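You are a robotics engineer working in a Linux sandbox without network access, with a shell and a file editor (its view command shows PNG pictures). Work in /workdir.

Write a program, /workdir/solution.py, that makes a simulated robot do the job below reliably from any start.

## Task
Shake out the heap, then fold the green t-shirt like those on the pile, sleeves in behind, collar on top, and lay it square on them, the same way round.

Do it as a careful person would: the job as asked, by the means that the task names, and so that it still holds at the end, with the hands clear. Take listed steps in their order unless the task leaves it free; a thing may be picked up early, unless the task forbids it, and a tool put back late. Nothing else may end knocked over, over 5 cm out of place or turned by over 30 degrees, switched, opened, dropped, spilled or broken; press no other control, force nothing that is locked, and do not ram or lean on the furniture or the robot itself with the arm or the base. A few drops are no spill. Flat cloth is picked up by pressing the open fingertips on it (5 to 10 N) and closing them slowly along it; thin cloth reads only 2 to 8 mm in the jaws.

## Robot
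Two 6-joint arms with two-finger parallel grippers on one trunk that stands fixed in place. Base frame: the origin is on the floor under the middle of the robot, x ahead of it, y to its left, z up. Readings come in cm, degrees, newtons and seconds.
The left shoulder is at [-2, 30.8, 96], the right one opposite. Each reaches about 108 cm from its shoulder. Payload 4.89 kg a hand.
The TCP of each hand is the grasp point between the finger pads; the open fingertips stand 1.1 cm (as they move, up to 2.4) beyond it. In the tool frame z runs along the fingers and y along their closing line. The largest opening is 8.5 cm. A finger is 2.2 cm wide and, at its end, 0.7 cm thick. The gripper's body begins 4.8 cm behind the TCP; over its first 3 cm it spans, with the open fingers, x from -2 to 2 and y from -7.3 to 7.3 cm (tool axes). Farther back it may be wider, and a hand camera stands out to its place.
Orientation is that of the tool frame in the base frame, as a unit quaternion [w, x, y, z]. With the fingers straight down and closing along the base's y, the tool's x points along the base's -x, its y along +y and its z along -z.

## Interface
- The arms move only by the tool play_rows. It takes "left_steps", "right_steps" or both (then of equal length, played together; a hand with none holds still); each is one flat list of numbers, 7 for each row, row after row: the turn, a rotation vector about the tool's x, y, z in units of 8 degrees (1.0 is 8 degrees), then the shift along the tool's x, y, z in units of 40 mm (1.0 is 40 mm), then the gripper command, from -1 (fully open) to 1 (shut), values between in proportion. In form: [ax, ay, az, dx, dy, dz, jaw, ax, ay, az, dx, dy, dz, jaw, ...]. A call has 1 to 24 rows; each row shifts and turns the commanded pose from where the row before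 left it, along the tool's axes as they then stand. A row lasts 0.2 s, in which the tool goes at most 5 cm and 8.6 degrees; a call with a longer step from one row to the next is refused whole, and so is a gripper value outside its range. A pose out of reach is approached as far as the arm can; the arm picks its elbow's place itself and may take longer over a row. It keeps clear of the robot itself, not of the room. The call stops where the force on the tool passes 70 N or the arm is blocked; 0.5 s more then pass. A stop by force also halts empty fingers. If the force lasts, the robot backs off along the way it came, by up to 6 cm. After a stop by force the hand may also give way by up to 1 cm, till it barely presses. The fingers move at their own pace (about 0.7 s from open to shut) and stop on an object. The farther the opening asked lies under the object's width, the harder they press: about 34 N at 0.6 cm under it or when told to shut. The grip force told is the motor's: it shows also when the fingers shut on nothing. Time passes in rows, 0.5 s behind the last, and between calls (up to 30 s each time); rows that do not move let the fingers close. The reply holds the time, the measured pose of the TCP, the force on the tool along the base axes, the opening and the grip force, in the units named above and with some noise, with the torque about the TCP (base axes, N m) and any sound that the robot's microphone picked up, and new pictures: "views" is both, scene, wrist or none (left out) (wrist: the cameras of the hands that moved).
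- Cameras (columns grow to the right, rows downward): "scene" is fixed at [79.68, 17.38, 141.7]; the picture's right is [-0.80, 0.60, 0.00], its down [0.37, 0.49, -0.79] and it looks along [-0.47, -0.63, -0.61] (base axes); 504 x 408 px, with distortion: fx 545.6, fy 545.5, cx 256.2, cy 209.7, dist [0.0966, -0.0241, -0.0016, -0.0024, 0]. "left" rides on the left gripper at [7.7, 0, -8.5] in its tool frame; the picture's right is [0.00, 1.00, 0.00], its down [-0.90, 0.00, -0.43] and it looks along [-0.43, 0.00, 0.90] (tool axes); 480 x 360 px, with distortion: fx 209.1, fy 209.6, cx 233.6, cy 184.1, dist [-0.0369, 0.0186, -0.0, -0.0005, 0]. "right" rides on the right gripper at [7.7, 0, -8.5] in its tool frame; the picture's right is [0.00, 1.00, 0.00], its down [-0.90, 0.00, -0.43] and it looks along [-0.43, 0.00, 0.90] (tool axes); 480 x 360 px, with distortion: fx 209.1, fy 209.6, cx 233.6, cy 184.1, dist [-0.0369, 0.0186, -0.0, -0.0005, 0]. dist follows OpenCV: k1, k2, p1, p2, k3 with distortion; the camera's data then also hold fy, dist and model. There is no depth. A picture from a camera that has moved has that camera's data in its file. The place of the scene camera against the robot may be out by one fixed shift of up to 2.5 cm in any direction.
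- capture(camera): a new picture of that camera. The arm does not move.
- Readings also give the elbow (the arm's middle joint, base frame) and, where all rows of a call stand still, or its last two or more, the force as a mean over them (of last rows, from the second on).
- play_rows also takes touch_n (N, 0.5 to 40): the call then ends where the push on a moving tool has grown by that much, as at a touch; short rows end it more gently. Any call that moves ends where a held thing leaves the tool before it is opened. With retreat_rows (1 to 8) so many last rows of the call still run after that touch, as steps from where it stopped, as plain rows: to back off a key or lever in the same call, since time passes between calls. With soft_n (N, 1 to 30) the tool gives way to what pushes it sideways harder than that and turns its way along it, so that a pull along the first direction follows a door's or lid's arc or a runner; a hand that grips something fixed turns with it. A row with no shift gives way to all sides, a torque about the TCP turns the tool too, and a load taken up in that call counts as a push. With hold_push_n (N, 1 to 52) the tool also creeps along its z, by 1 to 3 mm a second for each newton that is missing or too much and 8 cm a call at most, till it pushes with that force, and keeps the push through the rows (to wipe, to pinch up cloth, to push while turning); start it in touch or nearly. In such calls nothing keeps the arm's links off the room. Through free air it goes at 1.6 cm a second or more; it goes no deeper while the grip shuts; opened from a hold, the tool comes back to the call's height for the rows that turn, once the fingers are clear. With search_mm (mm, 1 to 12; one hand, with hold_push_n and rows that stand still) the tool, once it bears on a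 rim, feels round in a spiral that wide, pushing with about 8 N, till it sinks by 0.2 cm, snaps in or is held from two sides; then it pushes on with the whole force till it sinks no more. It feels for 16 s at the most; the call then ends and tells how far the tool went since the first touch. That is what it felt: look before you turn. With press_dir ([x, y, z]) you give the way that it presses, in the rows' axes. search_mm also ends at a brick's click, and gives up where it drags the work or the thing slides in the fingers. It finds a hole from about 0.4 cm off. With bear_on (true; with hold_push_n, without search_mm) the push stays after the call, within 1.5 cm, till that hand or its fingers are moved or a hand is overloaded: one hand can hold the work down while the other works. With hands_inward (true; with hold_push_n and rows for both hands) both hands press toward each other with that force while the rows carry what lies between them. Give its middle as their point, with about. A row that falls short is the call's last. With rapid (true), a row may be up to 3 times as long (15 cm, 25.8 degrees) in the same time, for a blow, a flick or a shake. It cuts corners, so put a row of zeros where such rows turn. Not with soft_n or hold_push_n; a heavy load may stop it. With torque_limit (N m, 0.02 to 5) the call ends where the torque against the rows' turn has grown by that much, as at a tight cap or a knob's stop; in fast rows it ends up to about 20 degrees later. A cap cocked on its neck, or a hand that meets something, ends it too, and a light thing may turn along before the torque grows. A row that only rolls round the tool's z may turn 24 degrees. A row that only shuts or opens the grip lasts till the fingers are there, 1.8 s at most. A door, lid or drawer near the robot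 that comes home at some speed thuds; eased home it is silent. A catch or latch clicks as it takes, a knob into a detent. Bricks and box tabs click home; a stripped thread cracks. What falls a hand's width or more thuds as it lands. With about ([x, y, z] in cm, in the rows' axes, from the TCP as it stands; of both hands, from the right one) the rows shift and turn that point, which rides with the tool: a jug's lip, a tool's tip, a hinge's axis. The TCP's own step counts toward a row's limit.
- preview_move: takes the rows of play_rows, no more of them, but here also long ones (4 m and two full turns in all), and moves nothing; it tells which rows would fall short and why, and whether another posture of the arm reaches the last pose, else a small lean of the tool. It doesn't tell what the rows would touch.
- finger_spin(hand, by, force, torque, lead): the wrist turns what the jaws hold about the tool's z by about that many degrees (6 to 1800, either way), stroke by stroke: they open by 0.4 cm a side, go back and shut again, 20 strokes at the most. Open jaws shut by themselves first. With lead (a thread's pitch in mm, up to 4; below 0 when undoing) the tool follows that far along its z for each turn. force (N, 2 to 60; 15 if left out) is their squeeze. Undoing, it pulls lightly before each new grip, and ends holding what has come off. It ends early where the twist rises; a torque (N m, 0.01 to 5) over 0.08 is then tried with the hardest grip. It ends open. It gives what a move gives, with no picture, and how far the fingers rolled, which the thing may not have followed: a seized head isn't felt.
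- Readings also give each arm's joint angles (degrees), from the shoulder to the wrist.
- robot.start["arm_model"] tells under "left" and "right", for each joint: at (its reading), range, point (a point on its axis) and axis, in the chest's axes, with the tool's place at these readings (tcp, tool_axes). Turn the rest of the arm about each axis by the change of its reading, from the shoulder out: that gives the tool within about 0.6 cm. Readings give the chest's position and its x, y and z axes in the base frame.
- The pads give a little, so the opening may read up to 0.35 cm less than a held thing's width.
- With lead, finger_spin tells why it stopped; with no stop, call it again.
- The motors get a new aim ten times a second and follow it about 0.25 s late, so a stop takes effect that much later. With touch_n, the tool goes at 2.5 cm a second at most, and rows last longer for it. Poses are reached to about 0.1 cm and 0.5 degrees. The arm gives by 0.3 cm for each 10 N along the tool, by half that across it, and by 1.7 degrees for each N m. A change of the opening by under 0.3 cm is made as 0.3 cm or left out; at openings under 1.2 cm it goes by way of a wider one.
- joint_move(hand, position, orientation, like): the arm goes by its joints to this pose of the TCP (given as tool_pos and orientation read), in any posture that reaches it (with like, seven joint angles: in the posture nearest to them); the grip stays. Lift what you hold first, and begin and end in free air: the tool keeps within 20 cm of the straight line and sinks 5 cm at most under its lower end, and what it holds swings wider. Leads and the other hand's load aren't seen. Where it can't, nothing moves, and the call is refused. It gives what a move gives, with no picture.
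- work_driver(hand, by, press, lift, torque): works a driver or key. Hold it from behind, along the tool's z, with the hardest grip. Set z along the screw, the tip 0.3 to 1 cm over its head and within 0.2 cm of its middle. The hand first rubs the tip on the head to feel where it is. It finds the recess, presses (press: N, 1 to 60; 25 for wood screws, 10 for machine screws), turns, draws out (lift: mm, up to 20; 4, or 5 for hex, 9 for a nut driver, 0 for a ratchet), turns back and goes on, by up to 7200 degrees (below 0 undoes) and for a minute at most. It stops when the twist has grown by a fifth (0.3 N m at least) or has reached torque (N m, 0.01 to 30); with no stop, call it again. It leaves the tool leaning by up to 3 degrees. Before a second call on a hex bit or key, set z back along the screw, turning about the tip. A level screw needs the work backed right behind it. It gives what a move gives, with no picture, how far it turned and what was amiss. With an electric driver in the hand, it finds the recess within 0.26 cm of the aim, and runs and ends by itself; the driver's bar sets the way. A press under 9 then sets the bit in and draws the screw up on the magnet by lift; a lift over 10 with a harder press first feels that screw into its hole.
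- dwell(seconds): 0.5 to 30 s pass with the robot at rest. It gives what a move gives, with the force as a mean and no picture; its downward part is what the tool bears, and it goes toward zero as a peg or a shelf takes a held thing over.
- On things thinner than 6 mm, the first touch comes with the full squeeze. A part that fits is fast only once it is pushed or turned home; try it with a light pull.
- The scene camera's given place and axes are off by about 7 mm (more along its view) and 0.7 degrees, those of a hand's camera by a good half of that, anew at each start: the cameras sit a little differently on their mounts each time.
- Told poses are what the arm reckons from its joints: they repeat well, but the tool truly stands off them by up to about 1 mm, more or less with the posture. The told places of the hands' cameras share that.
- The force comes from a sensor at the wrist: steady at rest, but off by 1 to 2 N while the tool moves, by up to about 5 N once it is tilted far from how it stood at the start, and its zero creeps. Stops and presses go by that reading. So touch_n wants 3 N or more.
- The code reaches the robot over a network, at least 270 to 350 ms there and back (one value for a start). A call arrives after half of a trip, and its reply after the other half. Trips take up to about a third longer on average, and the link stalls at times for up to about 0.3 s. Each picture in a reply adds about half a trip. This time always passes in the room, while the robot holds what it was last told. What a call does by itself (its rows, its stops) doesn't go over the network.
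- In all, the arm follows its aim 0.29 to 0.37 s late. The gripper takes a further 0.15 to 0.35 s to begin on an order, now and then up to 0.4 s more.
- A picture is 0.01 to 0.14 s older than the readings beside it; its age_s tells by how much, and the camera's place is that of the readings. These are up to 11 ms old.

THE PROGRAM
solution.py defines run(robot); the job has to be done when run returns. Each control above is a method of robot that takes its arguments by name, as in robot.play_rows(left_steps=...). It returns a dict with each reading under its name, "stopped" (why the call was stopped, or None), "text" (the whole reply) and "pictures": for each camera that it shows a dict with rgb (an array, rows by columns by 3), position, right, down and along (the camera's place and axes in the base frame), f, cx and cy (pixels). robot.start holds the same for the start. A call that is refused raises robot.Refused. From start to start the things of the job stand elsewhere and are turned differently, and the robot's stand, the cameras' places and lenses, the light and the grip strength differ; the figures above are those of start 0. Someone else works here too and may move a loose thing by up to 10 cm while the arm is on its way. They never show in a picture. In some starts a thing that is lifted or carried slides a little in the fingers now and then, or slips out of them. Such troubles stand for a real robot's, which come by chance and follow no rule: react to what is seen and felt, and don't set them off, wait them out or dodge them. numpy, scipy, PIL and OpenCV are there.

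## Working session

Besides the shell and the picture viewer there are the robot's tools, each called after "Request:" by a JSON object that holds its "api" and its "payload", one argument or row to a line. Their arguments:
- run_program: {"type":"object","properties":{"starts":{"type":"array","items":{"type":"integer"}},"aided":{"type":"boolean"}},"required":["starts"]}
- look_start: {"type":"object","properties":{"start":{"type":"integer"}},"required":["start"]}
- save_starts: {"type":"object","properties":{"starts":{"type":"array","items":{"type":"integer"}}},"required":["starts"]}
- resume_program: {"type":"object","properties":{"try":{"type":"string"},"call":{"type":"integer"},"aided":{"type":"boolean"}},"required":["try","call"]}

Start 0 reads:
t: 0.0
left_tool_pos: [47.27, -3.95, 112.2]
left_orientation: [0.0, -0.001, 1.0, 0.0]
left_wrist_force: [0.0, 0.0, 0.0]
left_moment: [0.0, 0.0, 0.0]
left_finger_gap: 8.52
left_grasp_force: 0.1
left_joint angles: [35.6, 15.1, 0.0, 75.8, 90.9, 90.0, 35.6]
left_elbow: [14.6, 35.01, 137.01]
right_tool_pos: [47.11, -52.38, 102.49]
right_orientation: [0.001, -0.001, 1.0, 0.0]
right_wrist_force: [0.0, 0.0, 0.0]
right_moment: [0.0, 0.0, 0.0]
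right_finger_gap: 8.52
right_grasp_force: 0.1
right_joint angles: [-32.6, -10.0, 0.0, 116.6, 106.6, 90.0, -32.7]
right_elbow: [0.21, -37.4, 137.8]
chest position: [0.01, 0.02, 96.01]
chest axes: [[1.0, 0.0004, 0.0], [-0.0004, 1.0, 0.0], [0.0, 0.0, 1.0]]
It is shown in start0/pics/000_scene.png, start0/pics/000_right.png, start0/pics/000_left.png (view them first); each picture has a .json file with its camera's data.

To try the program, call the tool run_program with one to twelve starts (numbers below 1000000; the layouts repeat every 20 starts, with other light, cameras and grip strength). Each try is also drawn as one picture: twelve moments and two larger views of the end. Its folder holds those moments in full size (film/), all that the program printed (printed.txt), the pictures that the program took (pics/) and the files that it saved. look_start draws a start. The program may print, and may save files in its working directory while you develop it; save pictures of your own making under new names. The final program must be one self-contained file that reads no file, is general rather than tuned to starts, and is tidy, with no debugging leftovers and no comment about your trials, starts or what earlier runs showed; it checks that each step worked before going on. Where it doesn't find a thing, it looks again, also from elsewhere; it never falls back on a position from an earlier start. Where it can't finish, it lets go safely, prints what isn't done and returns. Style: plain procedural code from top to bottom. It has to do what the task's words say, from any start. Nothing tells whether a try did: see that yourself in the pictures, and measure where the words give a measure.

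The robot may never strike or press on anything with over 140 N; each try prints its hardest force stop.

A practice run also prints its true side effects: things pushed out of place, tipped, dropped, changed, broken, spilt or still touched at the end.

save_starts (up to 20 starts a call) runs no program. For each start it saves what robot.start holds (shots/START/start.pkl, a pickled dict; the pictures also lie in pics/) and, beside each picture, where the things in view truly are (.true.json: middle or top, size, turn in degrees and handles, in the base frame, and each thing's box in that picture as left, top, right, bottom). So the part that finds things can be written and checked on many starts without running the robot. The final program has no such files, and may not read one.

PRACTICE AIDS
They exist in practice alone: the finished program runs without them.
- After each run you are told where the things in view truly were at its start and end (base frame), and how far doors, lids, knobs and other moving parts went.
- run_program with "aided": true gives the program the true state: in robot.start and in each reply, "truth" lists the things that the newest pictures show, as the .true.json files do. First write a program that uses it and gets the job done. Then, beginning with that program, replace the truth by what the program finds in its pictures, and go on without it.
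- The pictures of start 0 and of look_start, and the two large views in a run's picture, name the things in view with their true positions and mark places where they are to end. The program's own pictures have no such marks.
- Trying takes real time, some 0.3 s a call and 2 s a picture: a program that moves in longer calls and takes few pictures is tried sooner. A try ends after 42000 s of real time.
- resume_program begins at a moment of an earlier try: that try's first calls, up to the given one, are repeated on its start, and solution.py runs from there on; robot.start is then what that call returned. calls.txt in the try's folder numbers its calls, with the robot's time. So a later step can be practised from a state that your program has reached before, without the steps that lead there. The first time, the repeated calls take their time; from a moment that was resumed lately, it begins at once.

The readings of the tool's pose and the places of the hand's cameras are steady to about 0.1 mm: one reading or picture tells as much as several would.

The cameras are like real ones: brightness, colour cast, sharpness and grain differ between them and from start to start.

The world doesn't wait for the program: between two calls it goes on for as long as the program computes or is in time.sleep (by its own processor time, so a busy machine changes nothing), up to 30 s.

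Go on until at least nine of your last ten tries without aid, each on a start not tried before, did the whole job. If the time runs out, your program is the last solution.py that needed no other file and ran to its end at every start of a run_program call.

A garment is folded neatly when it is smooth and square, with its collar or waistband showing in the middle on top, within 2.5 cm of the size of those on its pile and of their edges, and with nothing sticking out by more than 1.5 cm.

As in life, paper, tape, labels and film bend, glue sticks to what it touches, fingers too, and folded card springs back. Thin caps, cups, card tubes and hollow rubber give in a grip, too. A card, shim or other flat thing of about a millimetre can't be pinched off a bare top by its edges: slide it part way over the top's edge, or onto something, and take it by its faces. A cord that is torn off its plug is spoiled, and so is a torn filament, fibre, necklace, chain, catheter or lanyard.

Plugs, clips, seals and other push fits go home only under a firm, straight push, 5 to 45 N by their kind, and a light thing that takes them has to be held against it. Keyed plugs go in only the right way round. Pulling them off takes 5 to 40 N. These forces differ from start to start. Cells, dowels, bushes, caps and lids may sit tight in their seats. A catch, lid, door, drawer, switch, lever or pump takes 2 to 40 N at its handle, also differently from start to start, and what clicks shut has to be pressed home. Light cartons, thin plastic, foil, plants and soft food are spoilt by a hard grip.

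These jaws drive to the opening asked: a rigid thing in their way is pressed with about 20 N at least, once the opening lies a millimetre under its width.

```bash
cd /workdir; ls -laR . | head -50; cat start0/pics/*.json; nproc; free -g; python3 -c "import cv2, scipy, numpy; print(cv2.__version__, scipy.__version__, numpy.__version__)"; pip list 2>/dev/null
```

```text
.:
total 16
drwxr-xr-x  4 agent agent 4096 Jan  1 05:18 .
drwxr-xr-x 22 root  root  4096 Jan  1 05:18 ..
drwxr-xr-x  2 agent agent 4096 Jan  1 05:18 pics
drwxr-xr-x  3 agent agent 4096 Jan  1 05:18 start0

./pics:
total 8
drwxr-xr-x 2 agent agent 4096 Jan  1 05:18 .
drwxr-xr-x 4 agent agent 4096 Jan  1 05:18 ..

./start0:
total 12
drwxr-xr-x 3 agent agent 4096 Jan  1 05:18 .
drwxr-xr-x 4 agent agent 4096 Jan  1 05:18 ..
drwxr-xr-x 2 agent agent 4096 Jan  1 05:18 pics

./start0/pics:
total 580
drwxr-xr-x 2 agent agent   4096 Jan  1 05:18 .
drwxr-xr-x 3 agent agent   4096 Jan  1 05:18 ..
-rw-r--r-- 1 agent agent    270 Jan  1  1970 000_left.json
-rw-r--r-- 1 agent agent 173877 Jan  1  1970 000_left.png
-rw-r--r-- 1 agent agent    271 Jan  1  1970 000_right.json
-rw-r--r-- 1 agent agent 176504 Jan  1  1970 000_right.png
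-rw-r--r-- 1 agent agent    274 Jan  1  1970 000_scene.json
-rw-r--r-- 1 agent agent 216912 Jan  1  1970 000_scene.png
{"position": [39.5, -4.0, 120.64], "right": [-0.0008, 1.0, -0.0012], "down": [0.9025, 0.0013, 0.4307], "along": [0.4307, -0.0007, -0.9025], "f": 209.1, "cx": 233.6, "cy": 184.1, "fy": 209.6, "dist": [-0.0369, 0.0186, -0.0, -0.0005, 0], "model": "radial", "age_s": 0.018}{"position": [39.34, -52.41, 110.95], "right": [-0.0009, 1.0, -0.0013], "down": [0.9019, 0.0014, 0.432], "along": [0.432, -0.0008, -0.9019], "f": 209.1, "cx": 233.6, "cy": 184.1, "fy": 209.6, "dist": [-0.0369, 0.0186, -0.0, -0.0005, 0], "model": "radial", "age_s": 0.025}{"position": [79.68, 17.38, 141.7], "right": [-0.799, 0.6013, 0.0], "down": [0.3693, 0.4908, -0.7892], "along": [-0.4745, -0.6306, -0.6142], "f": 545.6, "cx": 256.2, "cy": 209.7, "fy": 545.5, "dist": [0.0966, -0.0241, -0.0016, -0.0024, 0], "model": "radial", "age_s": 0.038}2
               total        used        free      shared  buff/cache   available
Mem:               3           0           3           0           0           3
Swap:              0           0           0
4.12.0 1.16.1 2.3.5
```

View /workdir/start0/pics/000_scene.png

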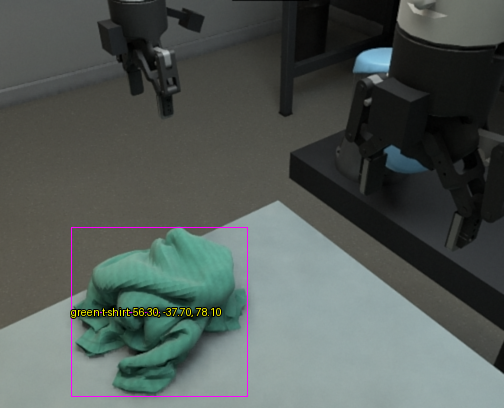

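View /workdir/start0/pics/000_right.png

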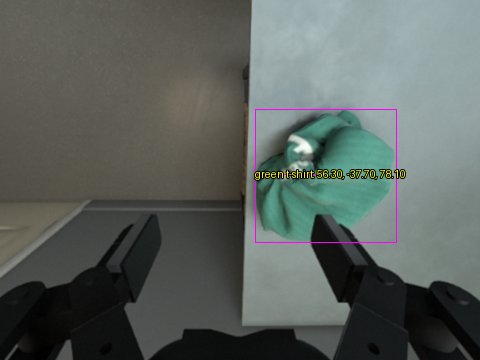

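View /workdir/start0/pics/000_left.png

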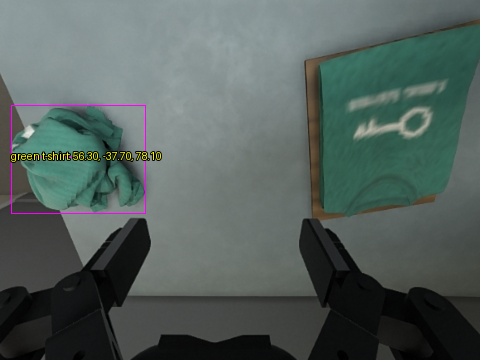

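Request:
{"api": "save_starts", "payload": {
  "starts": [0,1,2,3,4,5,6,7,8,9,10,11,12,13,14,15,16,17,18,19]
}}

```text
shots/0: start.pkl, pics/000_scene.true.json, pics/000_right.true.json, pics/000_left.true.json
shots/1: start.pkl, pics/000_scene.true.json, pics/000_right.true.json, pics/000_left.true.json
shots/2: start.pkl, pics/000_scene.true.json, pics/000_right.true.json, pics/000_left.true.json
shots/3: start.pkl, pics/000_scene.true.json, pics/000_right.true.json, pics/000_left.true.json
shots/4: start.pkl, pics/000_scene.true.json, pics/000_right.true.json, pics/000_left.true.json
shots/5: start.pkl, pics/000_scene.true.json, pics/000_right.true.json, pics/000_left.true.json
shots/6: start.pkl, pics/000_scene.true.json, pics/000_right.true.json, pics/000_left.true.json
shots/7: start.pkl, pics/000_scene.true.json, pics/000_right.true.json, pics/000_left.true.json
shots/8: start.pkl, pics/000_scene.true.json, pics/000_right.true.json, pics/000_left.true.json
shots/9: start.pkl, pics/000_scene.true.json, pics/000_right.true.json, pics/000_left.true.json
shots/10: start.pkl, pics/000_scene.true.json, pics/000_right.true.json, pics/000_left.true.json
shots/11: start.pkl, pics/000_scene.true.json, pics/000_right.true.json, pics/000_left.true.json
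shots/12: start.pkl, pics/000_scene.true.json, pics/000_right.true.json, pics/000_left.true.json
shots/13: start.pkl, pics/000_scene.true.json, pics/000_right.true.json, pics/000_left.true.json
shots/14: start.pkl, pics/000_scene.true.json, pics/000_right.true.json, pics/000_left.true.json
shots/15: start.pkl, pics/000_scene.true.json, pics/000_right.true.json, pics/000_left.true.json
shots/16: start.pkl, pics/000_scene.true.json, pics/000_right.true.json, pics/000_left.true.json
shots/17: start.pkl, pics/000_scene.true.json, pics/000_right.true.json, pics/000_left.true.json
shots/18: start.pkl, pics/000_scene.true.json, pics/000_right.true.json, pics/000_left.true.json
shots/19: start.pkl, pics/000_scene.true.json, pics/000_right.true.json, pics/000_left.true.json
```

Request:
{"api": "look_start", "payload": {
  "start": 1
}}

```text
t: 0.0
left_tool_pos: [56.09, 22.9, 103.26]
left_orientation: [0.0, 0.0, 1.0, -0.001]
left_wrist_force: [0.0, 0.0, 0.0]
left_moment: [0.0, 0.0, 0.0]
left_finger_gap: 8.53
left_grasp_force: 0.0
left_joint angles: [6.4, 5.7, 0.0, 100.4, 106.1, 90.0, 6.4]
left_elbow: [10.08, 40.8, 138.31]
right_tool_pos: [60.35, -31.12, 105.81]
right_orientation: [-0.001, -0.001, 1.0, 0.002]
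right_wrist_force: [0.0, 0.0, 0.0]
right_moment: [0.0, 0.0, 0.0]
right_finger_gap: 8.53
right_grasp_force: 0.0
right_joint angles: [-2.8, 7.4, 0.0, 94.6, 101.8, 89.8, -2.8]
right_elbow: [11.51, -41.61, 138.09]
chest position: [0.03, -0.02, 96.02]
chest axes: [[1.0, 0.0004, 0.0], [-0.0004, 1.0, 0.0], [0.0, 0.0, 1.0]]
pictures: runs/002_start1/pics/000_scene.png, runs/002_start1/pics/000_right.png, runs/002_start1/pics/000_left.png
```

```bash
cd /workdir; for i in 0 1 2; do for c in scene right left; do cat shots/$i/pics/000_$c.true.json; echo; done; done; python3 -c "
import pickle
d=pickle.load(open('shots/0/start.pkl','rb'))
for k,v in d.items():
    if k=='pictures':
        for c,p in v.items(): print(c,{a:(b if a!='rgb' else b.shape) for a,b in p.items()})
    else: print(k,repr(v))
"
mkdir -p view; python3 -c "
import cv2,numpy as np
for g in range(4):
    rows=[]
    for i in range(g*5,g*5+5):
        r=[cv2.resize(cv2.imread(f'shots/{i}/pics/000_{c}.png'),(440,330)) for c in ['scene','right','left']]
        cv2.putText(r[0],str(i),(5,25),0,1,(0,0,255),2)
        rows.append(np.hstack(r))
    cv2.imwrite(f'view/starts{g}.jpg',np.vstack(rows))
"
```

```text
{"time_s": 0.0, "things": [{"name": "green t-shirt", "centre": [56.3, -37.7, 78.1], "corners": [[44.7, -31.7, 74.5], [47.4, -44.1, 79.4], [67.4, -46.2, 75.5], [64.2, -25.7, 74.2]], "top_z": 86.2, "own_corners": [[69.4, -39.4, 74.3], [54.5, -39.9, 74.2], [67.2, -28.4, 74.2], [64.0, -45.4, 74.1]], "lies_open": 0.13, "neck": [43.7, -33.6, 74.7], "box": [71, 227, 247, 396]}]}
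{"time_s": 0.0, "things": [{"name": "green t-shirt", "centre": [56.3, -37.7, 78.1], "corners": [[44.7, -31.7, 74.5], [47.4, -44.1, 79.4], [67.4, -46.2, 75.5], [64.2, -25.7, 74.2]], "top_z": 86.2, "own_corners": [[69.4, -39.4, 74.3], [54.5, -39.9, 74.2], [67.2, -28.4, 74.2], [64.0, -45.4, 74.1]], "lies_open": 0.13, "neck": [43.7, -33.6, 74.7], "box": [255, 109, 396, 242]}]}
{"time_s": 0.0, "things": [{"name": "green t-shirt", "centre": [56.3, -37.7, 78.1], "corners": [[44.7, -31.7, 74.5], [47.4, -44.1, 79.4], [67.4, -46.2, 75.5], [64.2, -25.7, 74.2]], "top_z": 86.2, "own_corners": [[69.4, -39.4, 74.3], [54.5, -39.9, 74.2], [67.2, -28.4, 74.2], [64.0, -45.4, 74.1]], "lies_open": 0.13, "neck": [43.7, -33.6, 74.7], "box": [11, 105, 145, 213]}]}
{"time_s": 0.0, "things": [{"name": "green t-shirt", "centre": [77.7, -8.1, 78.1], "corners": [[65.0, -4.8, 74.5], [70.4, -16.4, 79.4], [90.3, -14.0, 75.5], [82.8, 5.3, 74.1]], "top_z": 86.2, "own_corners": [[90.8, -6.9, 74.3], [76.3, -10.7, 74.2], [86.3, 3.3, 74.2], [86.8, -14.0, 74.1]], "lies_open": 0.13, "neck": [64.5, -6.9, 74.8], "box": [293, 268, 474, 421]}, {"name": "folded green t-shirt", "centre": [63.9, 58.4, 77.8], "size": [28.6, 37.2, 2.0], "yaw": -75.0, "tilt": 0, "foot_top_z": [76.9, 78.8], "box": [411, 38, 517, 145]}]}
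{"time_s": 0.0, "things": [{"name": "green t-shirt", "centre": [77.7, -8.1, 78.1], "corners": [[65.0, -4.8, 74.5], [70.4, -16.4, 79.4], [90.3, -14.0, 75.5], [82.8, 5.3, 74.1]], "top_z": 86.2, "own_corners": [[90.8, -6.9, 74.3], [76.3, -10.7, 74.2], [86.3, 3.3, 74.2], [86.8, -14.0, 74.1]], "lies_open": 0.13, "neck": [64.5, -6.9, 74.8], "box": [290, 152, 409, 261]}, {"name": "folded green t-shirt", "centre": [63.9, 58.4, 77.8], "size": [28.6, 37.2, 2.0], "yaw": -75.0, "tilt": 0, "foot_top_z": [76.9, 78.8]}]}
{"time_s": 0.0, "things": [{"name": "green t-shirt", "centre": [77.7, -8.1, 78.1], "corners": [[65.0, -4.8, 74.5], [70.4, -16.4, 79.4], [90.3, -14.0, 75.5], [82.8, 5.3, 74.1]], "top_z": 86.2, "own_corners": [[90.8, -6.9, 74.3], [76.3, -10.7, 74.2], [86.3, 3.3, 74.2], [86.8, -14.0, 74.1]], "lies_open": 0.13, "neck": [64.5, -6.9, 74.8], "box": [8, 175, 136, 289]}, {"name": "folded green t-shirt", "centre": [63.9, 58.4, 77.8], "size": [28.6, 37.2, 2.0], "yaw": -75.0, "tilt": 0, "foot_top_z": [76.9, 78.8], "box": [349, 64, 484, 260]}]}
{"time_s": 0.0, "things": [{"name": "green t-shirt", "centre": [74.8, -9.2, 78.1], "corners": [[62.5, -4.8, 74.5], [66.8, -16.8, 79.4], [86.8, -16.2, 75.5], [81.0, 3.7, 74.1]], "top_z": 86.2, "own_corners": [[88.0, -9.1, 74.3], [73.2, -11.7, 74.2], [84.3, 1.4, 74.1], [83.4, -15.8, 74.1]], "lies_open": 0.13, "neck": [61.7, -6.8, 74.8], "box": [97, 240, 226, 362]}, {"name": "folded green t-shirt", "centre": [62.9, 55.9, 77.8], "size": [28.6, 37.2, 2.0], "yaw": -103.0, "tilt": 0, "foot_top_z": [76.9, 78.8]}, {"name": "folded green t-shirt", "centre": [63.3, 56.2, 75.9], "size": [28.6, 37.2, 2.0], "yaw": -104.0, "tilt": 0, "foot_top_z": [74.9, 76.9]}, {"name": "shirt board", "centre": [63.5, 55.9, 74.4], "size": [31.0, 38.0, 0.9], "yaw": -104.0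, "tilt": 0, "foot_top_z": [74.0, 74.9]}]}
{"time_s": 0.0, "things": [{"name": "green t-shirt", "centre": [74.8, -9.2, 78.1], "corners": [[62.5, -4.8, 74.5], [66.8, -16.8, 79.4], [86.8, -16.2, 75.5], [81.0, 3.7, 74.1]], "top_z": 86.2, "own_corners": [[88.0, -9.1, 74.3], [73.2, -11.7, 74.2], [84.3, 1.4, 74.1], [83.4, -15.8, 74.1]], "lies_open": 0.13, "neck": [61.7, -6.8, 74.8], "box": [273, 155, 385, 266]}, {"name": "folded green t-shirt", "centre": [62.9, 55.9, 77.8], "size": [28.6, 37.2, 2.0], "yaw": -103.0, "tilt": 0, "foot_top_z": [76.9, 78.8]}, {"name": "folded green t-shirt", "centre": [63.3, 56.2, 75.9], "size": [28.6, 37.2, 2.0], "yaw": -104.0, "tilt": 0, "foot_top_z": [74.9, 76.9]}, {"name": "shirt board", "centre": [63.5, 55.9, 74.4], "size": [31.0, 38.0, 0.9], "yaw": -104.0, "tilt": 0, "foot_top_z": [74.0, 74.9]}]}
{"time_s": 0.0, "things": [{"name": "green t-shirt", "centre": [74.8, -9.2, 78.1], "corners": [[62.5, -4.8, 74.5], [66.8, -16.8, 79.4], [86.8, -16.2, 75.5], [81.0, 3.7, 74.1]], "top_z": 86.2, "own_corners": [[88.0, -9.1, 74.3], [73.2, -11.7, 74.2], [84.3, 1.4, 74.1], [83.4, -15.8, 74.1]], "lies_open": 0.13, "neck": [61.7, -6.8, 74.8], "box": [-17, 167, 124, 288]}, {"name": "folded green t-shirt", "centre": [62.9, 55.9, 77.8], "size": [28.6, 37.2, 2.0], "yaw": -103.0, "tilt": 0, "foot_top_z": [76.9, 78.8], "box": [311, 38, 485, 260]}, {"name": "folded green t-shirt", "centre": [63.3, 56.2, 75.9], "size": [28.6, 37.2, 2.0], "yaw": -104.0, "tilt": 0, "foot_top_z": [74.9, 76.9], "box": [308, 45, 399, 229]}, {"name": "shirt board", "centre": [63.5, 55.9, 74.4], "size": [31.0, 38.0, 0.9], "yaw": -104.0, "tilt": 0, "foot_top_z": [74.0, 74.9], "box": [289, 32, 421, 265]}]}
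stopped None
text 't: 0.0\nleft_tool_pos: [47.27, -3.95, 112.2]\nleft_orientation: [0.0, -0.001, 1.0, 0.0]\nleft_wrist_force: [0.0, 0.0, 0.0]\nleft_moment: [0.0, 0.0, 0.0]\nleft_finger_gap: 8.52\nleft_grasp_force: 0.1\nleft_joint angles: [35.6, 15.1, 0.0, 75.8, 90.9, 90.0, 35.6]\nleft_elbow: [14.6, 35.01, 137.01]\nright_tool_pos: [47.11, -52.38, 102.49]\nright_orientation: [0.001, -0.001, 1.0, 0.0]\nright_wrist_force: [0.0, 0.0, 0.0]\nright_moment: [0.0, 0.0, 0.0]\nright_finger_gap: 8.52\nright_grasp_force: 0.1\nright_joint angles: [-32.6, -10.0, 0.0, 116.6, 106.6, 90.0, -32.7]\nright_elbow: [0.21, -37.4, 137.8]\nchest position: [0.01, 0.02, 96.01]\nchest axes: [[1.0, 0.0004, 0.0], [-0.0004, 1.0, 0.0], [0.0, 0.0, 1.0]]'
t 0.0
left_tool_pos [47.27, -3.95, 112.2]
left_orientation [0.0, -0.001, 1.0, 0.0]
left_wrist_force [0.0, 0.0, 0.0]
left_moment [0.0, 0.0, 0.0]
left_finger_gap 8.52
left_grasp_force 0.1
left_joint angles [35.6, 15.1, 0.0, 75.8, 90.9, 90.0, 35.6]
left_elbow [14.6, 35.01, 137.01]
right_tool_pos [47.11, -52.38, 102.49]
right_orientation [0.001, -0.001, 1.0, 0.0]
right_wrist_force [0.0, 0.0, 0.0]
right_moment [0.0, 0.0, 0.0]
right_finger_gap 8.52
right_grasp_force 0.1
right_joint angles [-32.6, -10.0, 0.0, 116.6, 106.6, 90.0, -32.7]
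right_elbow [0.21, -37.4, 137.8]
chest position [0.01, 0.02, 96.01]
chest axes [[1.0, 0.0004, 0.0], [-0.0004, 1.0, 0.0], [0.0, 0.0, 1.0]]
scene {'position': array([ 79.68,  17.38, 141.7 ]), 'right': array([-0.799 ,  0.6013,  0.    ]), 'down': array([ 0.3693,  0.4908, -0.7892]), 'along': array([-0.4745, -0.6306, -0.6142]), 'f': 545.6, 'cx': 256.2, 'cy': 209.7, 'fy': 545.5, 'dist': array([ 0.0966, -0.0241, -0.0016, -0.0024,  0.    ]), 'model': 'radial', 'age_s': 0.038, 'rgb': (408, 504, 3)}
right {'position': array([ 39.34, -52.41, 110.95]), 'right': array([-9.0e-04,  1.0e+00, -1.3e-03]), 'down': array([0.9019, 0.0014, 0.432 ]), 'along': array([ 4.320e-01, -8.000e-04, -9.019e-01]), 'f': 209.1, 'cx': 233.6, 'cy': 184.1, 'fy': 209.6, 'dist': array([-0.0369,  0.0186, -0.    , -0.0005,  0.    ]), 'model': 'radial', 'age_s': 0.025, 'rgb': (360, 480, 3)}
left {'position': array([ 39.5 ,  -4.  , 120.64]), 'right': array([-8.0e-04,  1.0e+00, -1.2e-03]), 'down': array([0.9025, 0.0013, 0.4307]), 'along': array([ 4.307e-01, -7.000e-04, -9.025e-01]), 'f': 209.1, 'cx': 233.6, 'cy': 184.1, 'fy': 209.6, 'dist': array([-0.0369,  0.0186, -0.    , -0.0005,  0.    ]), 'model': 'radial', 'age_s': 0.018, 'rgb': (360, 480, 3)}
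arm_model {'left': {'at': [35.55, 15.14, 0.0, 75.75, 90.91, 89.99, 35.59], 'range': [[-170.0, 170.0], [-95.0, 112.0], [0.0, 0.0], [2.0, 164.0], [-66.0, 273.0], [-170.0, 170.0], [-175.0, 175.0]], 'point': [[6.0, 42.0, 0.0], [-2.02, 30.77, 0.0], [-2.02, 30.77, 0.0], [14.62, 34.98, 41.02], [46.51, 12.19, 40.41], [39.13, 1.85, 40.41], [47.27, -3.96, 30.42]], 'axis': [[0.0, 0.0, -1.0], [0.5815, 0.8136, 0.0], [0.0, 0.0, 0.0], [0.5815, 0.8136, 0.0], [-0.5815, -0.8136, 0.0], [0.8136, -0.5815, 0.0003], [-0.0002, 0.0003, 1.0]], 'slides': [False, False, False, False, False, False, False], 'tcp': [47.27, -3.97, 16.21], 'tool_axes': [[-1.0, -0.0007, -0.0002], [-0.0007, 1.0, -0.0003], [0.0002, -0.0003, -1.0]]}, 'right': {'at': [-32.65, -10.04, 0.0, 116.58, 106.63, 89.97, -32.68], 'range': [[-170.0, 170.0], [-95.0, 112.0], [0.0, 0.0], [2.0, 164.0], [-66.0, 273.0], [-170.0, 170.0], [-175.0, 175.0]], 'point': [[6.0, -42.0, 0.0], [13.45, -30.38, 0.0], [13.45, -30.38, 0.0], [0.14, -37.41, 41.85], [31.78, -57.69, 30.69], [38.63, -46.99, 30.69], [47.07, -52.39, 20.7]], 'axis': [[0.0, 0.0, 1.0], [0.5395, 0.842, 0.0], [0.0, 0.0, 0.0], [0.5395, 0.842, 0.0], [-0.5395, -0.842, 0.0], [-0.842, 0.5395, -0.0015], [0.0015, -0.0004, -1.0]], 'slides': [False, False, False, False, False, False, False], 'tcp': [47.09, -52.4, 6.5], 'tool_axes': [[-1.0, -0.0006, -0.0015], [-0.0006, 1.0, -0.0004], [0.0015, -0.0004, -1.0]]}}
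```

View /workdir/view/starts0.jpg

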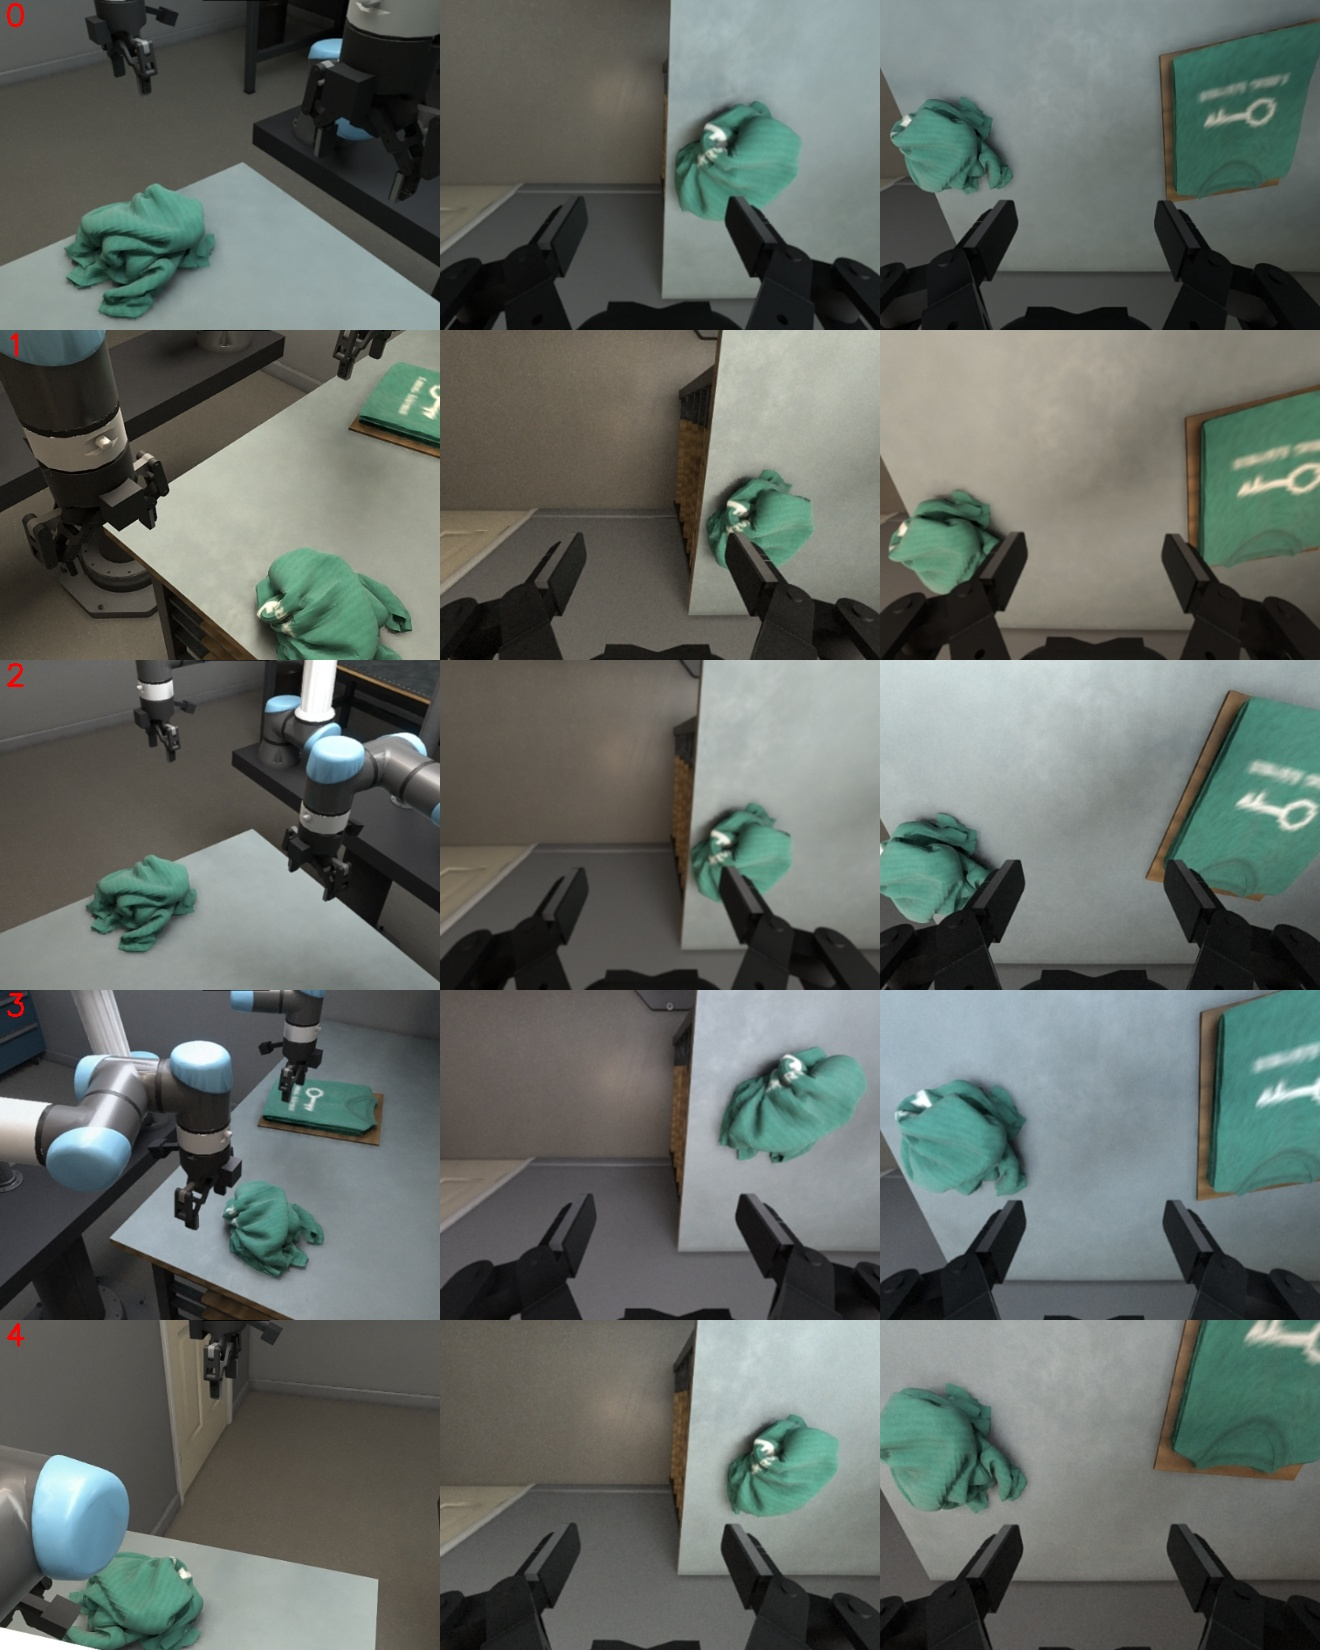

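View /workdir/view/starts1.jpg

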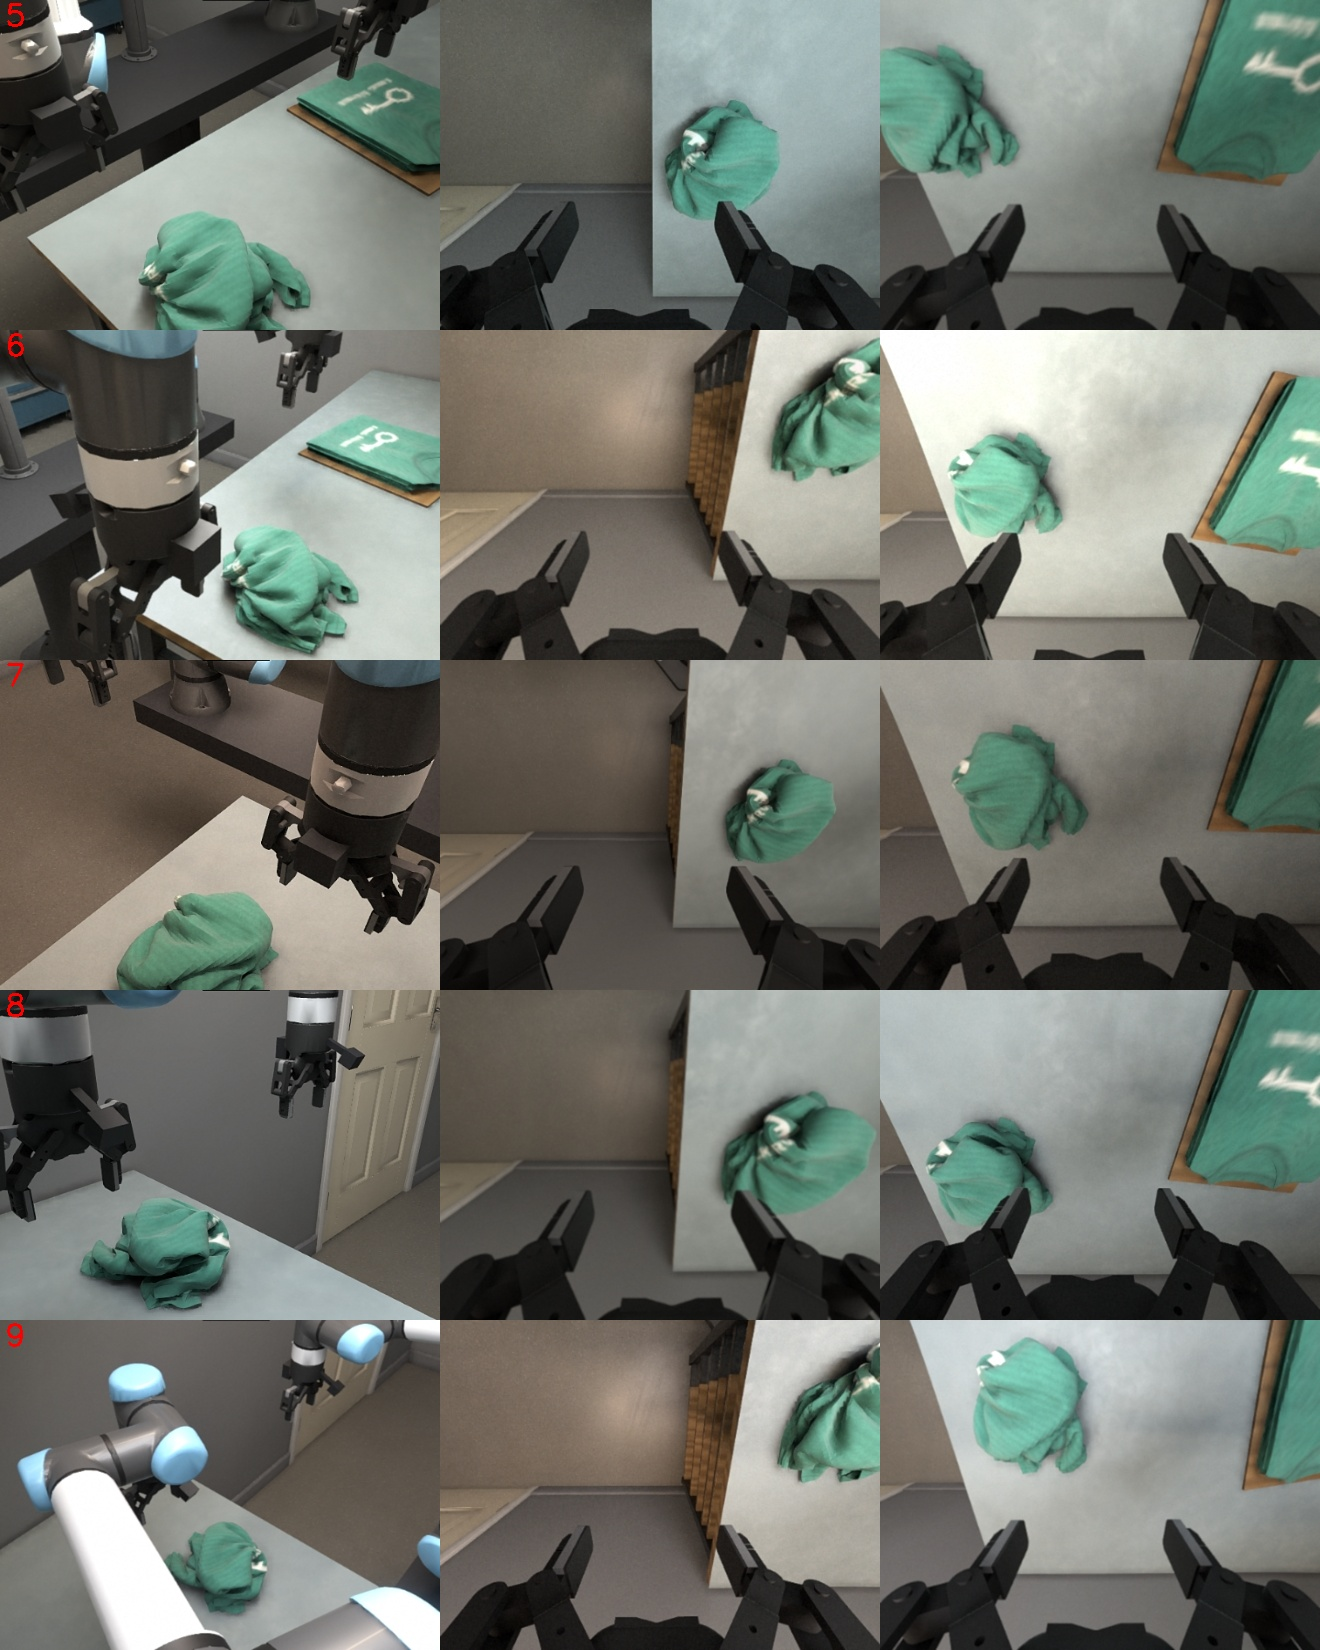

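```bash
cd /workdir; python3 -c "
import json,pickle,numpy as np
for i in range(20):
    th={}
    for c in ['scene','right','left']:
        for t in json.load(open(f'shots/{i}/pics/000_{c}.true.json'))['things']:
            th[(t['name'],t['centre'][2])]=t
    d=pickle.load(open(f'shots/{i}/start.pkl','rb'))
    print(i,'L',d['left_tool_pos'],'R',d['right_tool_pos'],'cam',d['pictures']['scene']['position'],d['pictures']['scene']['rgb'].shape, d['pictures']['left']['rgb'].shape, round(d['pictures']['left']['f']), d['chest position'])
    for k,t in th.items():
        if 'neck' in t:
            n=np.array(t['neck'])-t['centre']
            print('    heap',t['centre'],t['top_z'],t['lies_open'],'ang',round(np.degrees(np.arctan2(n[1],n[0]))%360),round(np.hypot(n[0],n[1]),1))
        else: print('    ',t['name'],t['centre'],t['size'],t['yaw'])
"
```

```text
0 L [47.27, -3.95, 112.2] R [47.11, -52.38, 102.49] cam [ 79.68  17.38 141.7 ] (408, 504, 3) (360, 480, 3) 209 [0.01, 0.02, 96.01]
    heap [56.3, -37.7, 78.1] 86.2 0.13 ang 162 13.3
1 L [56.09, 22.9, 103.26] R [60.35, -31.12, 105.81] cam [ 89.7  -42.26 148.12] (408, 504, 3) (360, 480, 3) 209 [0.03, -0.02, 96.02]
    heap [77.7, -8.1, 78.1] 86.2 0.13 ang 175 13.3
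     folded green t-shirt [63.9, 58.4, 77.8] [28.6, 37.2, 2.0] -75.0
2 L [55.39, 24.38, 101.97] R [56.81, -28.5, 105.9] cam [101.21  64.6  166.04] (408, 504, 3) (360, 480, 3) 209 [-0.01, -0.01, 96.0]
    heap [74.8, -9.2, 78.1] 86.2 0.13 ang 170 13.3
     folded green t-shirt [62.9, 55.9, 77.8] [28.6, 37.2, 2.0] -103.0
     folded green t-shirt [63.3, 56.2, 75.9] [28.6, 37.2, 2.0] -104.0
     shirt board [63.5, 55.9, 74.4] [31.0, 38.0, 0.9] -104.0
3 L [50.86, 44.29, 103.67] R [55.53, -6.98, 109.99] cam [ 83.64 -51.75 168.09] (408, 504, 3) (360, 480, 3) 209 [-0.01, 0.0, 96.0]
    heap [56.8, 19.2, 78.1] 86.2 0.13 ang 145 13.4
     folded green t-shirt [49.7, 80.0, 77.8] [28.6, 37.2, 2.0] -77.0
4 L [67.92, 23.51, 104.86] R [62.29, -33.08, 111.39] cam [ 38.93  44.29 149.46] (408, 504, 3) (360, 480, 3) 209 [-0.0, -0.02, 95.99]
    heap [71.1, -4.3, 78.1] 86.2 0.13 ang 171 13.3
     folded green t-shirt [56.2, 52.7, 77.8] [28.6, 37.2, 2.0] -94.0
     folded green t-shirt [56.5, 53.1, 75.9] [28.6, 37.2, 2.0] -96.0
     shirt board [56.7, 52.9, 74.4] [31.0, 38.0, 0.9] -95.0
5 L [55.55, -7.31, 105.72] R [46.14, -50.08, 103.7] cam [ 82.84 -65.17 139.76] (408, 504, 3) (360, 480, 3) 209 [0.0, -0.0, 96.0]
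    heap [55.5, -36.8, 78.1] 86.2 0.13 ang 170 13.3
     folded green t-shirt [49.9, 24.9, 77.8] [28.6, 37.2, 2.0] -97.0
     folded green t-shirt [50.2, 25.2, 75.9] [28.6, 37.2, 2.0] -99.0
6 L [51.41, 22.35, 107.67] R [66.3, -33.89, 108.53] cam [ 88.23 -53.26 142.44] (408, 504, 3) (360, 480, 3) 209 [0.0, -0.0, 96.0]
    heap [61.1, 2.9, 78.1] 86.2 0.13 ang 160 13.3
7 L [58.14, 21.48, 105.47] R [51.72, -21.58, 110.83] cam [ 86.08  28.88 144.81] (408, 504, 3) (360, 480, 3) 209 [0.01, 0.01, 96.0]
    heap [61.6, 6.7, 78.1] 86.1 0.13 ang 178 13.2
8 L [57.68, 31.08, 102.69] R [62.43, -14.86, 101.37] cam [ 16.66  50.57 128.03] (408, 504, 3) (360, 480, 3) 209 [0.01, -0.01, 96.01]
    heap [71.4, 9.3, 78.1] 86.2 0.13 ang 162 13.2
     folded green t-shirt [55.5, 65.9, 77.8] [28.6, 37.2, 2.0] -96.0
     folded green t-shirt [55.9, 66.2, 75.9] [28.6, 37.2, 2.0] -98.0
     shirt board [56.0, 66.0, 74.4] [31.0, 38.0, 0.9] -97.0
9 L [55.54, 7.59, 108.56] R [56.47, -41.29, 102.95] cam [  8.51  42.73 176.88] (408, 504, 3) (360, 480, 3) 209 [-0.01, -0.0, 95.99]
    heap [51.3, -4.8, 78.1] 86.2 0.13 ang 152 13.3
10 L [56.09, 36.41, 102.29] R [54.58, -12.66, 102.82] cam [ 72.5   50.94 146.35] (408, 504, 3) (360, 480, 3) 209 [0.02, 0.01, 96.0]
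    heap [63.0, 11.0, 78.1] 86.1 0.13 ang 151 13.3
     folded green t-shirt [54.4, 64.9, 77.8] [28.6, 37.2, 2.0] -108.0
     folded green t-shirt [54.9, 65.2, 75.9] [28.6, 37.2, 2.0] -109.0
     shirt board [55.0, 65.0, 74.4] [31.0, 38.0, 0.9] -108.0
11 L [60.2, 35.87, 106.19] R [67.19, -19.85, 104.54] cam [ 37.52 -44.27 149.53] (408, 504, 3) (360, 480, 3) 209 [0.0, 0.0, 96.02]
    heap [60.8, 13.3, 78.1] 86.2 0.13 ang 185 13.3
12 L [56.03, 1.93, 104.18] R [51.62, -36.57, 103.86] cam [ 79.93 -50.7  142.4 ] (408, 504, 3) (360, 480, 3) 209 [0.0, 0.01, 96.0]
    heap [62.9, -19.6, 78.1] 86.2 0.13 ang 167 13.2
13 L [61.12, 14.52, 105.93] R [55.09, -45.76, 101.49] cam [ 97.41  20.1  151.66] (408, 504, 3) (360, 480, 3) 209 [-0.01, -0.0, 96.0]
    heap [78.5, -20.5, 78.1] 86.2 0.13 ang 153 13.3
     folded green t-shirt [67.8, 44.6, 77.8] [28.6, 37.2, 2.0] -76.0
     folded green t-shirt [68.0, 45.0, 75.9] [28.6, 37.2, 2.0] -77.0
     shirt board [68.3, 44.9, 74.4] [31.0, 38.0, 0.9] -76.0
14 L [54.85, 11.37, 107.03] R [52.82, -40.0, 106.89] cam [  0.23 -57.18 131.1 ] (408, 504, 3) (360, 480, 3) 209 [-0.01, -0.0, 96.01]
    heap [59.5, -4.2, 78.1] 86.2 0.13 ang 158 13.2
15 L [50.78, 23.84, 111.71] R [57.81, -20.85, 107.2] cam [ 22.72 -50.58 129.62] (408, 504, 3) (360, 480, 3) 209 [-0.01, 0.01, 96.0]
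    heap [63.3, 7.2, 78.1] 86.1 0.13 ang 160 13.3
16 L [51.86, 21.23, 104.29] R [65.4, -29.65, 105.85] cam [ 95.42 -40.67 147.35] (408, 504, 3) (360, 480, 3) 209 [-0.0, -0.0, 95.98]
    heap [71.1, -1.0, 78.1] 86.2 0.13 ang 180 13.3
17 L [55.97, 53.87, 102.89] R [47.01, 5.92, 111.24] cam [ 81.88  86.34 138.64] (408, 504, 3) (360, 480, 3) 209 [-0.01, -0.01, 95.99]
    heap [76.6, 36.8, 78.1] 86.1 0.13 ang 146 13.3
18 L [55.02, 10.78, 106.69] R [55.6, -38.63, 109.69] cam [ 87.01  66.19 153.76] (408, 504, 3) (360, 480, 3) 209 [0.02, 0.01, 96.0]
    heap [64.5, -12.3, 78.1] 86.2 0.13 ang 147 13.3
19 L [67.66, 24.91, 102.13] R [55.03, -28.83, 107.11] cam [ 83.81 -50.97 140.55] (408, 504, 3) (360, 480, 3) 209 [0.0, -0.01, 96.0]
    heap [58.2, -0.6, 78.1] 86.2 0.13 ang 182 13.2
```

```bash
cd /workdir; which gcc g++ cc clang tcc rustc go; python3 --version; python3 -c "
import pkgutil; print(sorted(m.name for m in pkgutil.iter_modules() if not m.name.startswith('_') and 'site-packages' in str(m.module_finder.path) or 'dist-packages' in str(m.module_finder.path)))"; df -h . | tail -1
mkdir -p dev; cat > dev/geo.py <<'EOF'
import numpy as np, cv2, pickle, json
def K_of(p): return np.array([[p['f'],0,p['cx']],[0,p.get('fy',p['f']),p['cy']],[0,0,1.]])
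def Rc(p): return np.array([p['right'],p['down'],p['along']],float)
def project(p,P):
    P=np.asarray(P,float).reshape(-1,3)
    c=(P-np.array(p['position']))@Rc(p).T
    z=np.maximum(c[:,2],1e-3)
    x=c[:,0]/z;y=c[:,1]/z
    k1,k2,p1,p2,k3=p['dist']; r2=np.minimum(x*x+y*y,4)
    g=1+k1*r2+k2*r2*r2+k3*r2**3
    xd=x*g+2*p1*x*y+p2*(r2+2*x*x); yd=y*g+p1*(r2+2*y*y)+2*p2*x*y
    uv=np.stack([xd*p['f']+p['cx'],yd*p.get('fy',p['f'])+p['cy']],1)
    uv[(c[:,2]<=1)|(x*x+y*y>3.9)]=-1000
    return uv
def rays(p,uv):
    n=cv2.undistortPoints(np.asarray(uv,float).reshape(-1,1,2),K_of(p),np.array(p['dist'],float)).reshape(-1,2)
    return np.c_[n,np.ones(len(n))]@Rc(p)
def on_plane(p,uv,z):
    d=rays(p,uv); o=np.array(p['position']); return o+d*((z-o[2])/d[:,2])[:,None]
def ortho(p,z,x0=10,x1=120,y0=-70,y1=130,s=4):
    xs=np.arange(x1,x0,-1/s); ys=np.arange(y1,y0,-1/s)
    X,Y=np.meshgrid(xs,ys,indexing='ij')
    uv=project(p,np.stack([X.ravel(),Y.ravel(),np.full(X.size,z)],1)).astype(np.float32).reshape(*X.shape,2)
    return cv2.remap(p['rgb'],uv[...,0],uv[...,1],cv2.INTER_LINEAR)
def loadpic(path):
    p=json.load(open(path.replace('.png','.json'))); p['rgb']=cv2.imread(path)[...,::-1].copy(); return p
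EOF
python3 -c "
import sys; sys.path.insert(0,'dev')
from geo import *
rows=[]
for i in range(20):
    d=pickle.load(open(f'shots/{i}/start.pkl','rb'))
    o=[ortho(d['pictures'][c],74,s=1.6) for c in ['scene','right','left']]
    im=o[0].copy()
    for a in o[1:]:
        m=a.sum(2)>im.sum(2); im[m]=a[m]
    for x in range(20,120,20): cv2.line(im,(0,int((120-x)*1.6)),(8,int((120-x)*1.6)),(255,0,0))
    cv2.line(im,(int(130*1.6),0),(int(130*1.6),500),(255,0,0))
    cv2.putText(im,str(i),(5,25),0,.7,(255,0,0),2)
    rows.append(im)
cv2.imwrite('view/o.jpg',np.vstack([np.hstack(rows[i:i+4]) for i in range(0,20,4)])[...,::-1])
"
```

```text
Python 3.13.15
['OpenGL', 'PIL', 'absl', 'etils', 'fsspec', 'glfw', 'importlib_resources', 'mujoco', 'numpy', 'scipy', 'typing_extensions', 'zipp']
/dev/vda        252G  1.4G   80G   2% /which: no gcc in (/usr/local/sbin:/usr/local/bin:/usr/sbin:/usr/bin:/sbin:/bin)
which: no g++ in (/usr/local/sbin:/usr/local/bin:/usr/sbin:/usr/bin:/sbin:/bin)
which: no cc in (/usr/local/sbin:/usr/local/bin:/usr/sbin:/usr/bin:/sbin:/bin)
which: no clang in (/usr/local/sbin:/usr/local/bin:/usr/sbin:/usr/bin:/sbin:/bin)
which: no tcc in (/usr/local/sbin:/usr/local/bin:/usr/sbin:/usr/bin:/sbin:/bin)
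which: no rustc in (/usr/local/sbin:/usr/local/bin:/usr/sbin:/usr/bin:/sbin:/bin)
which: no go in (/usr/local/sbin:/usr/local/bin:/usr/sbin:/usr/bin:/sbin:/bin)
```

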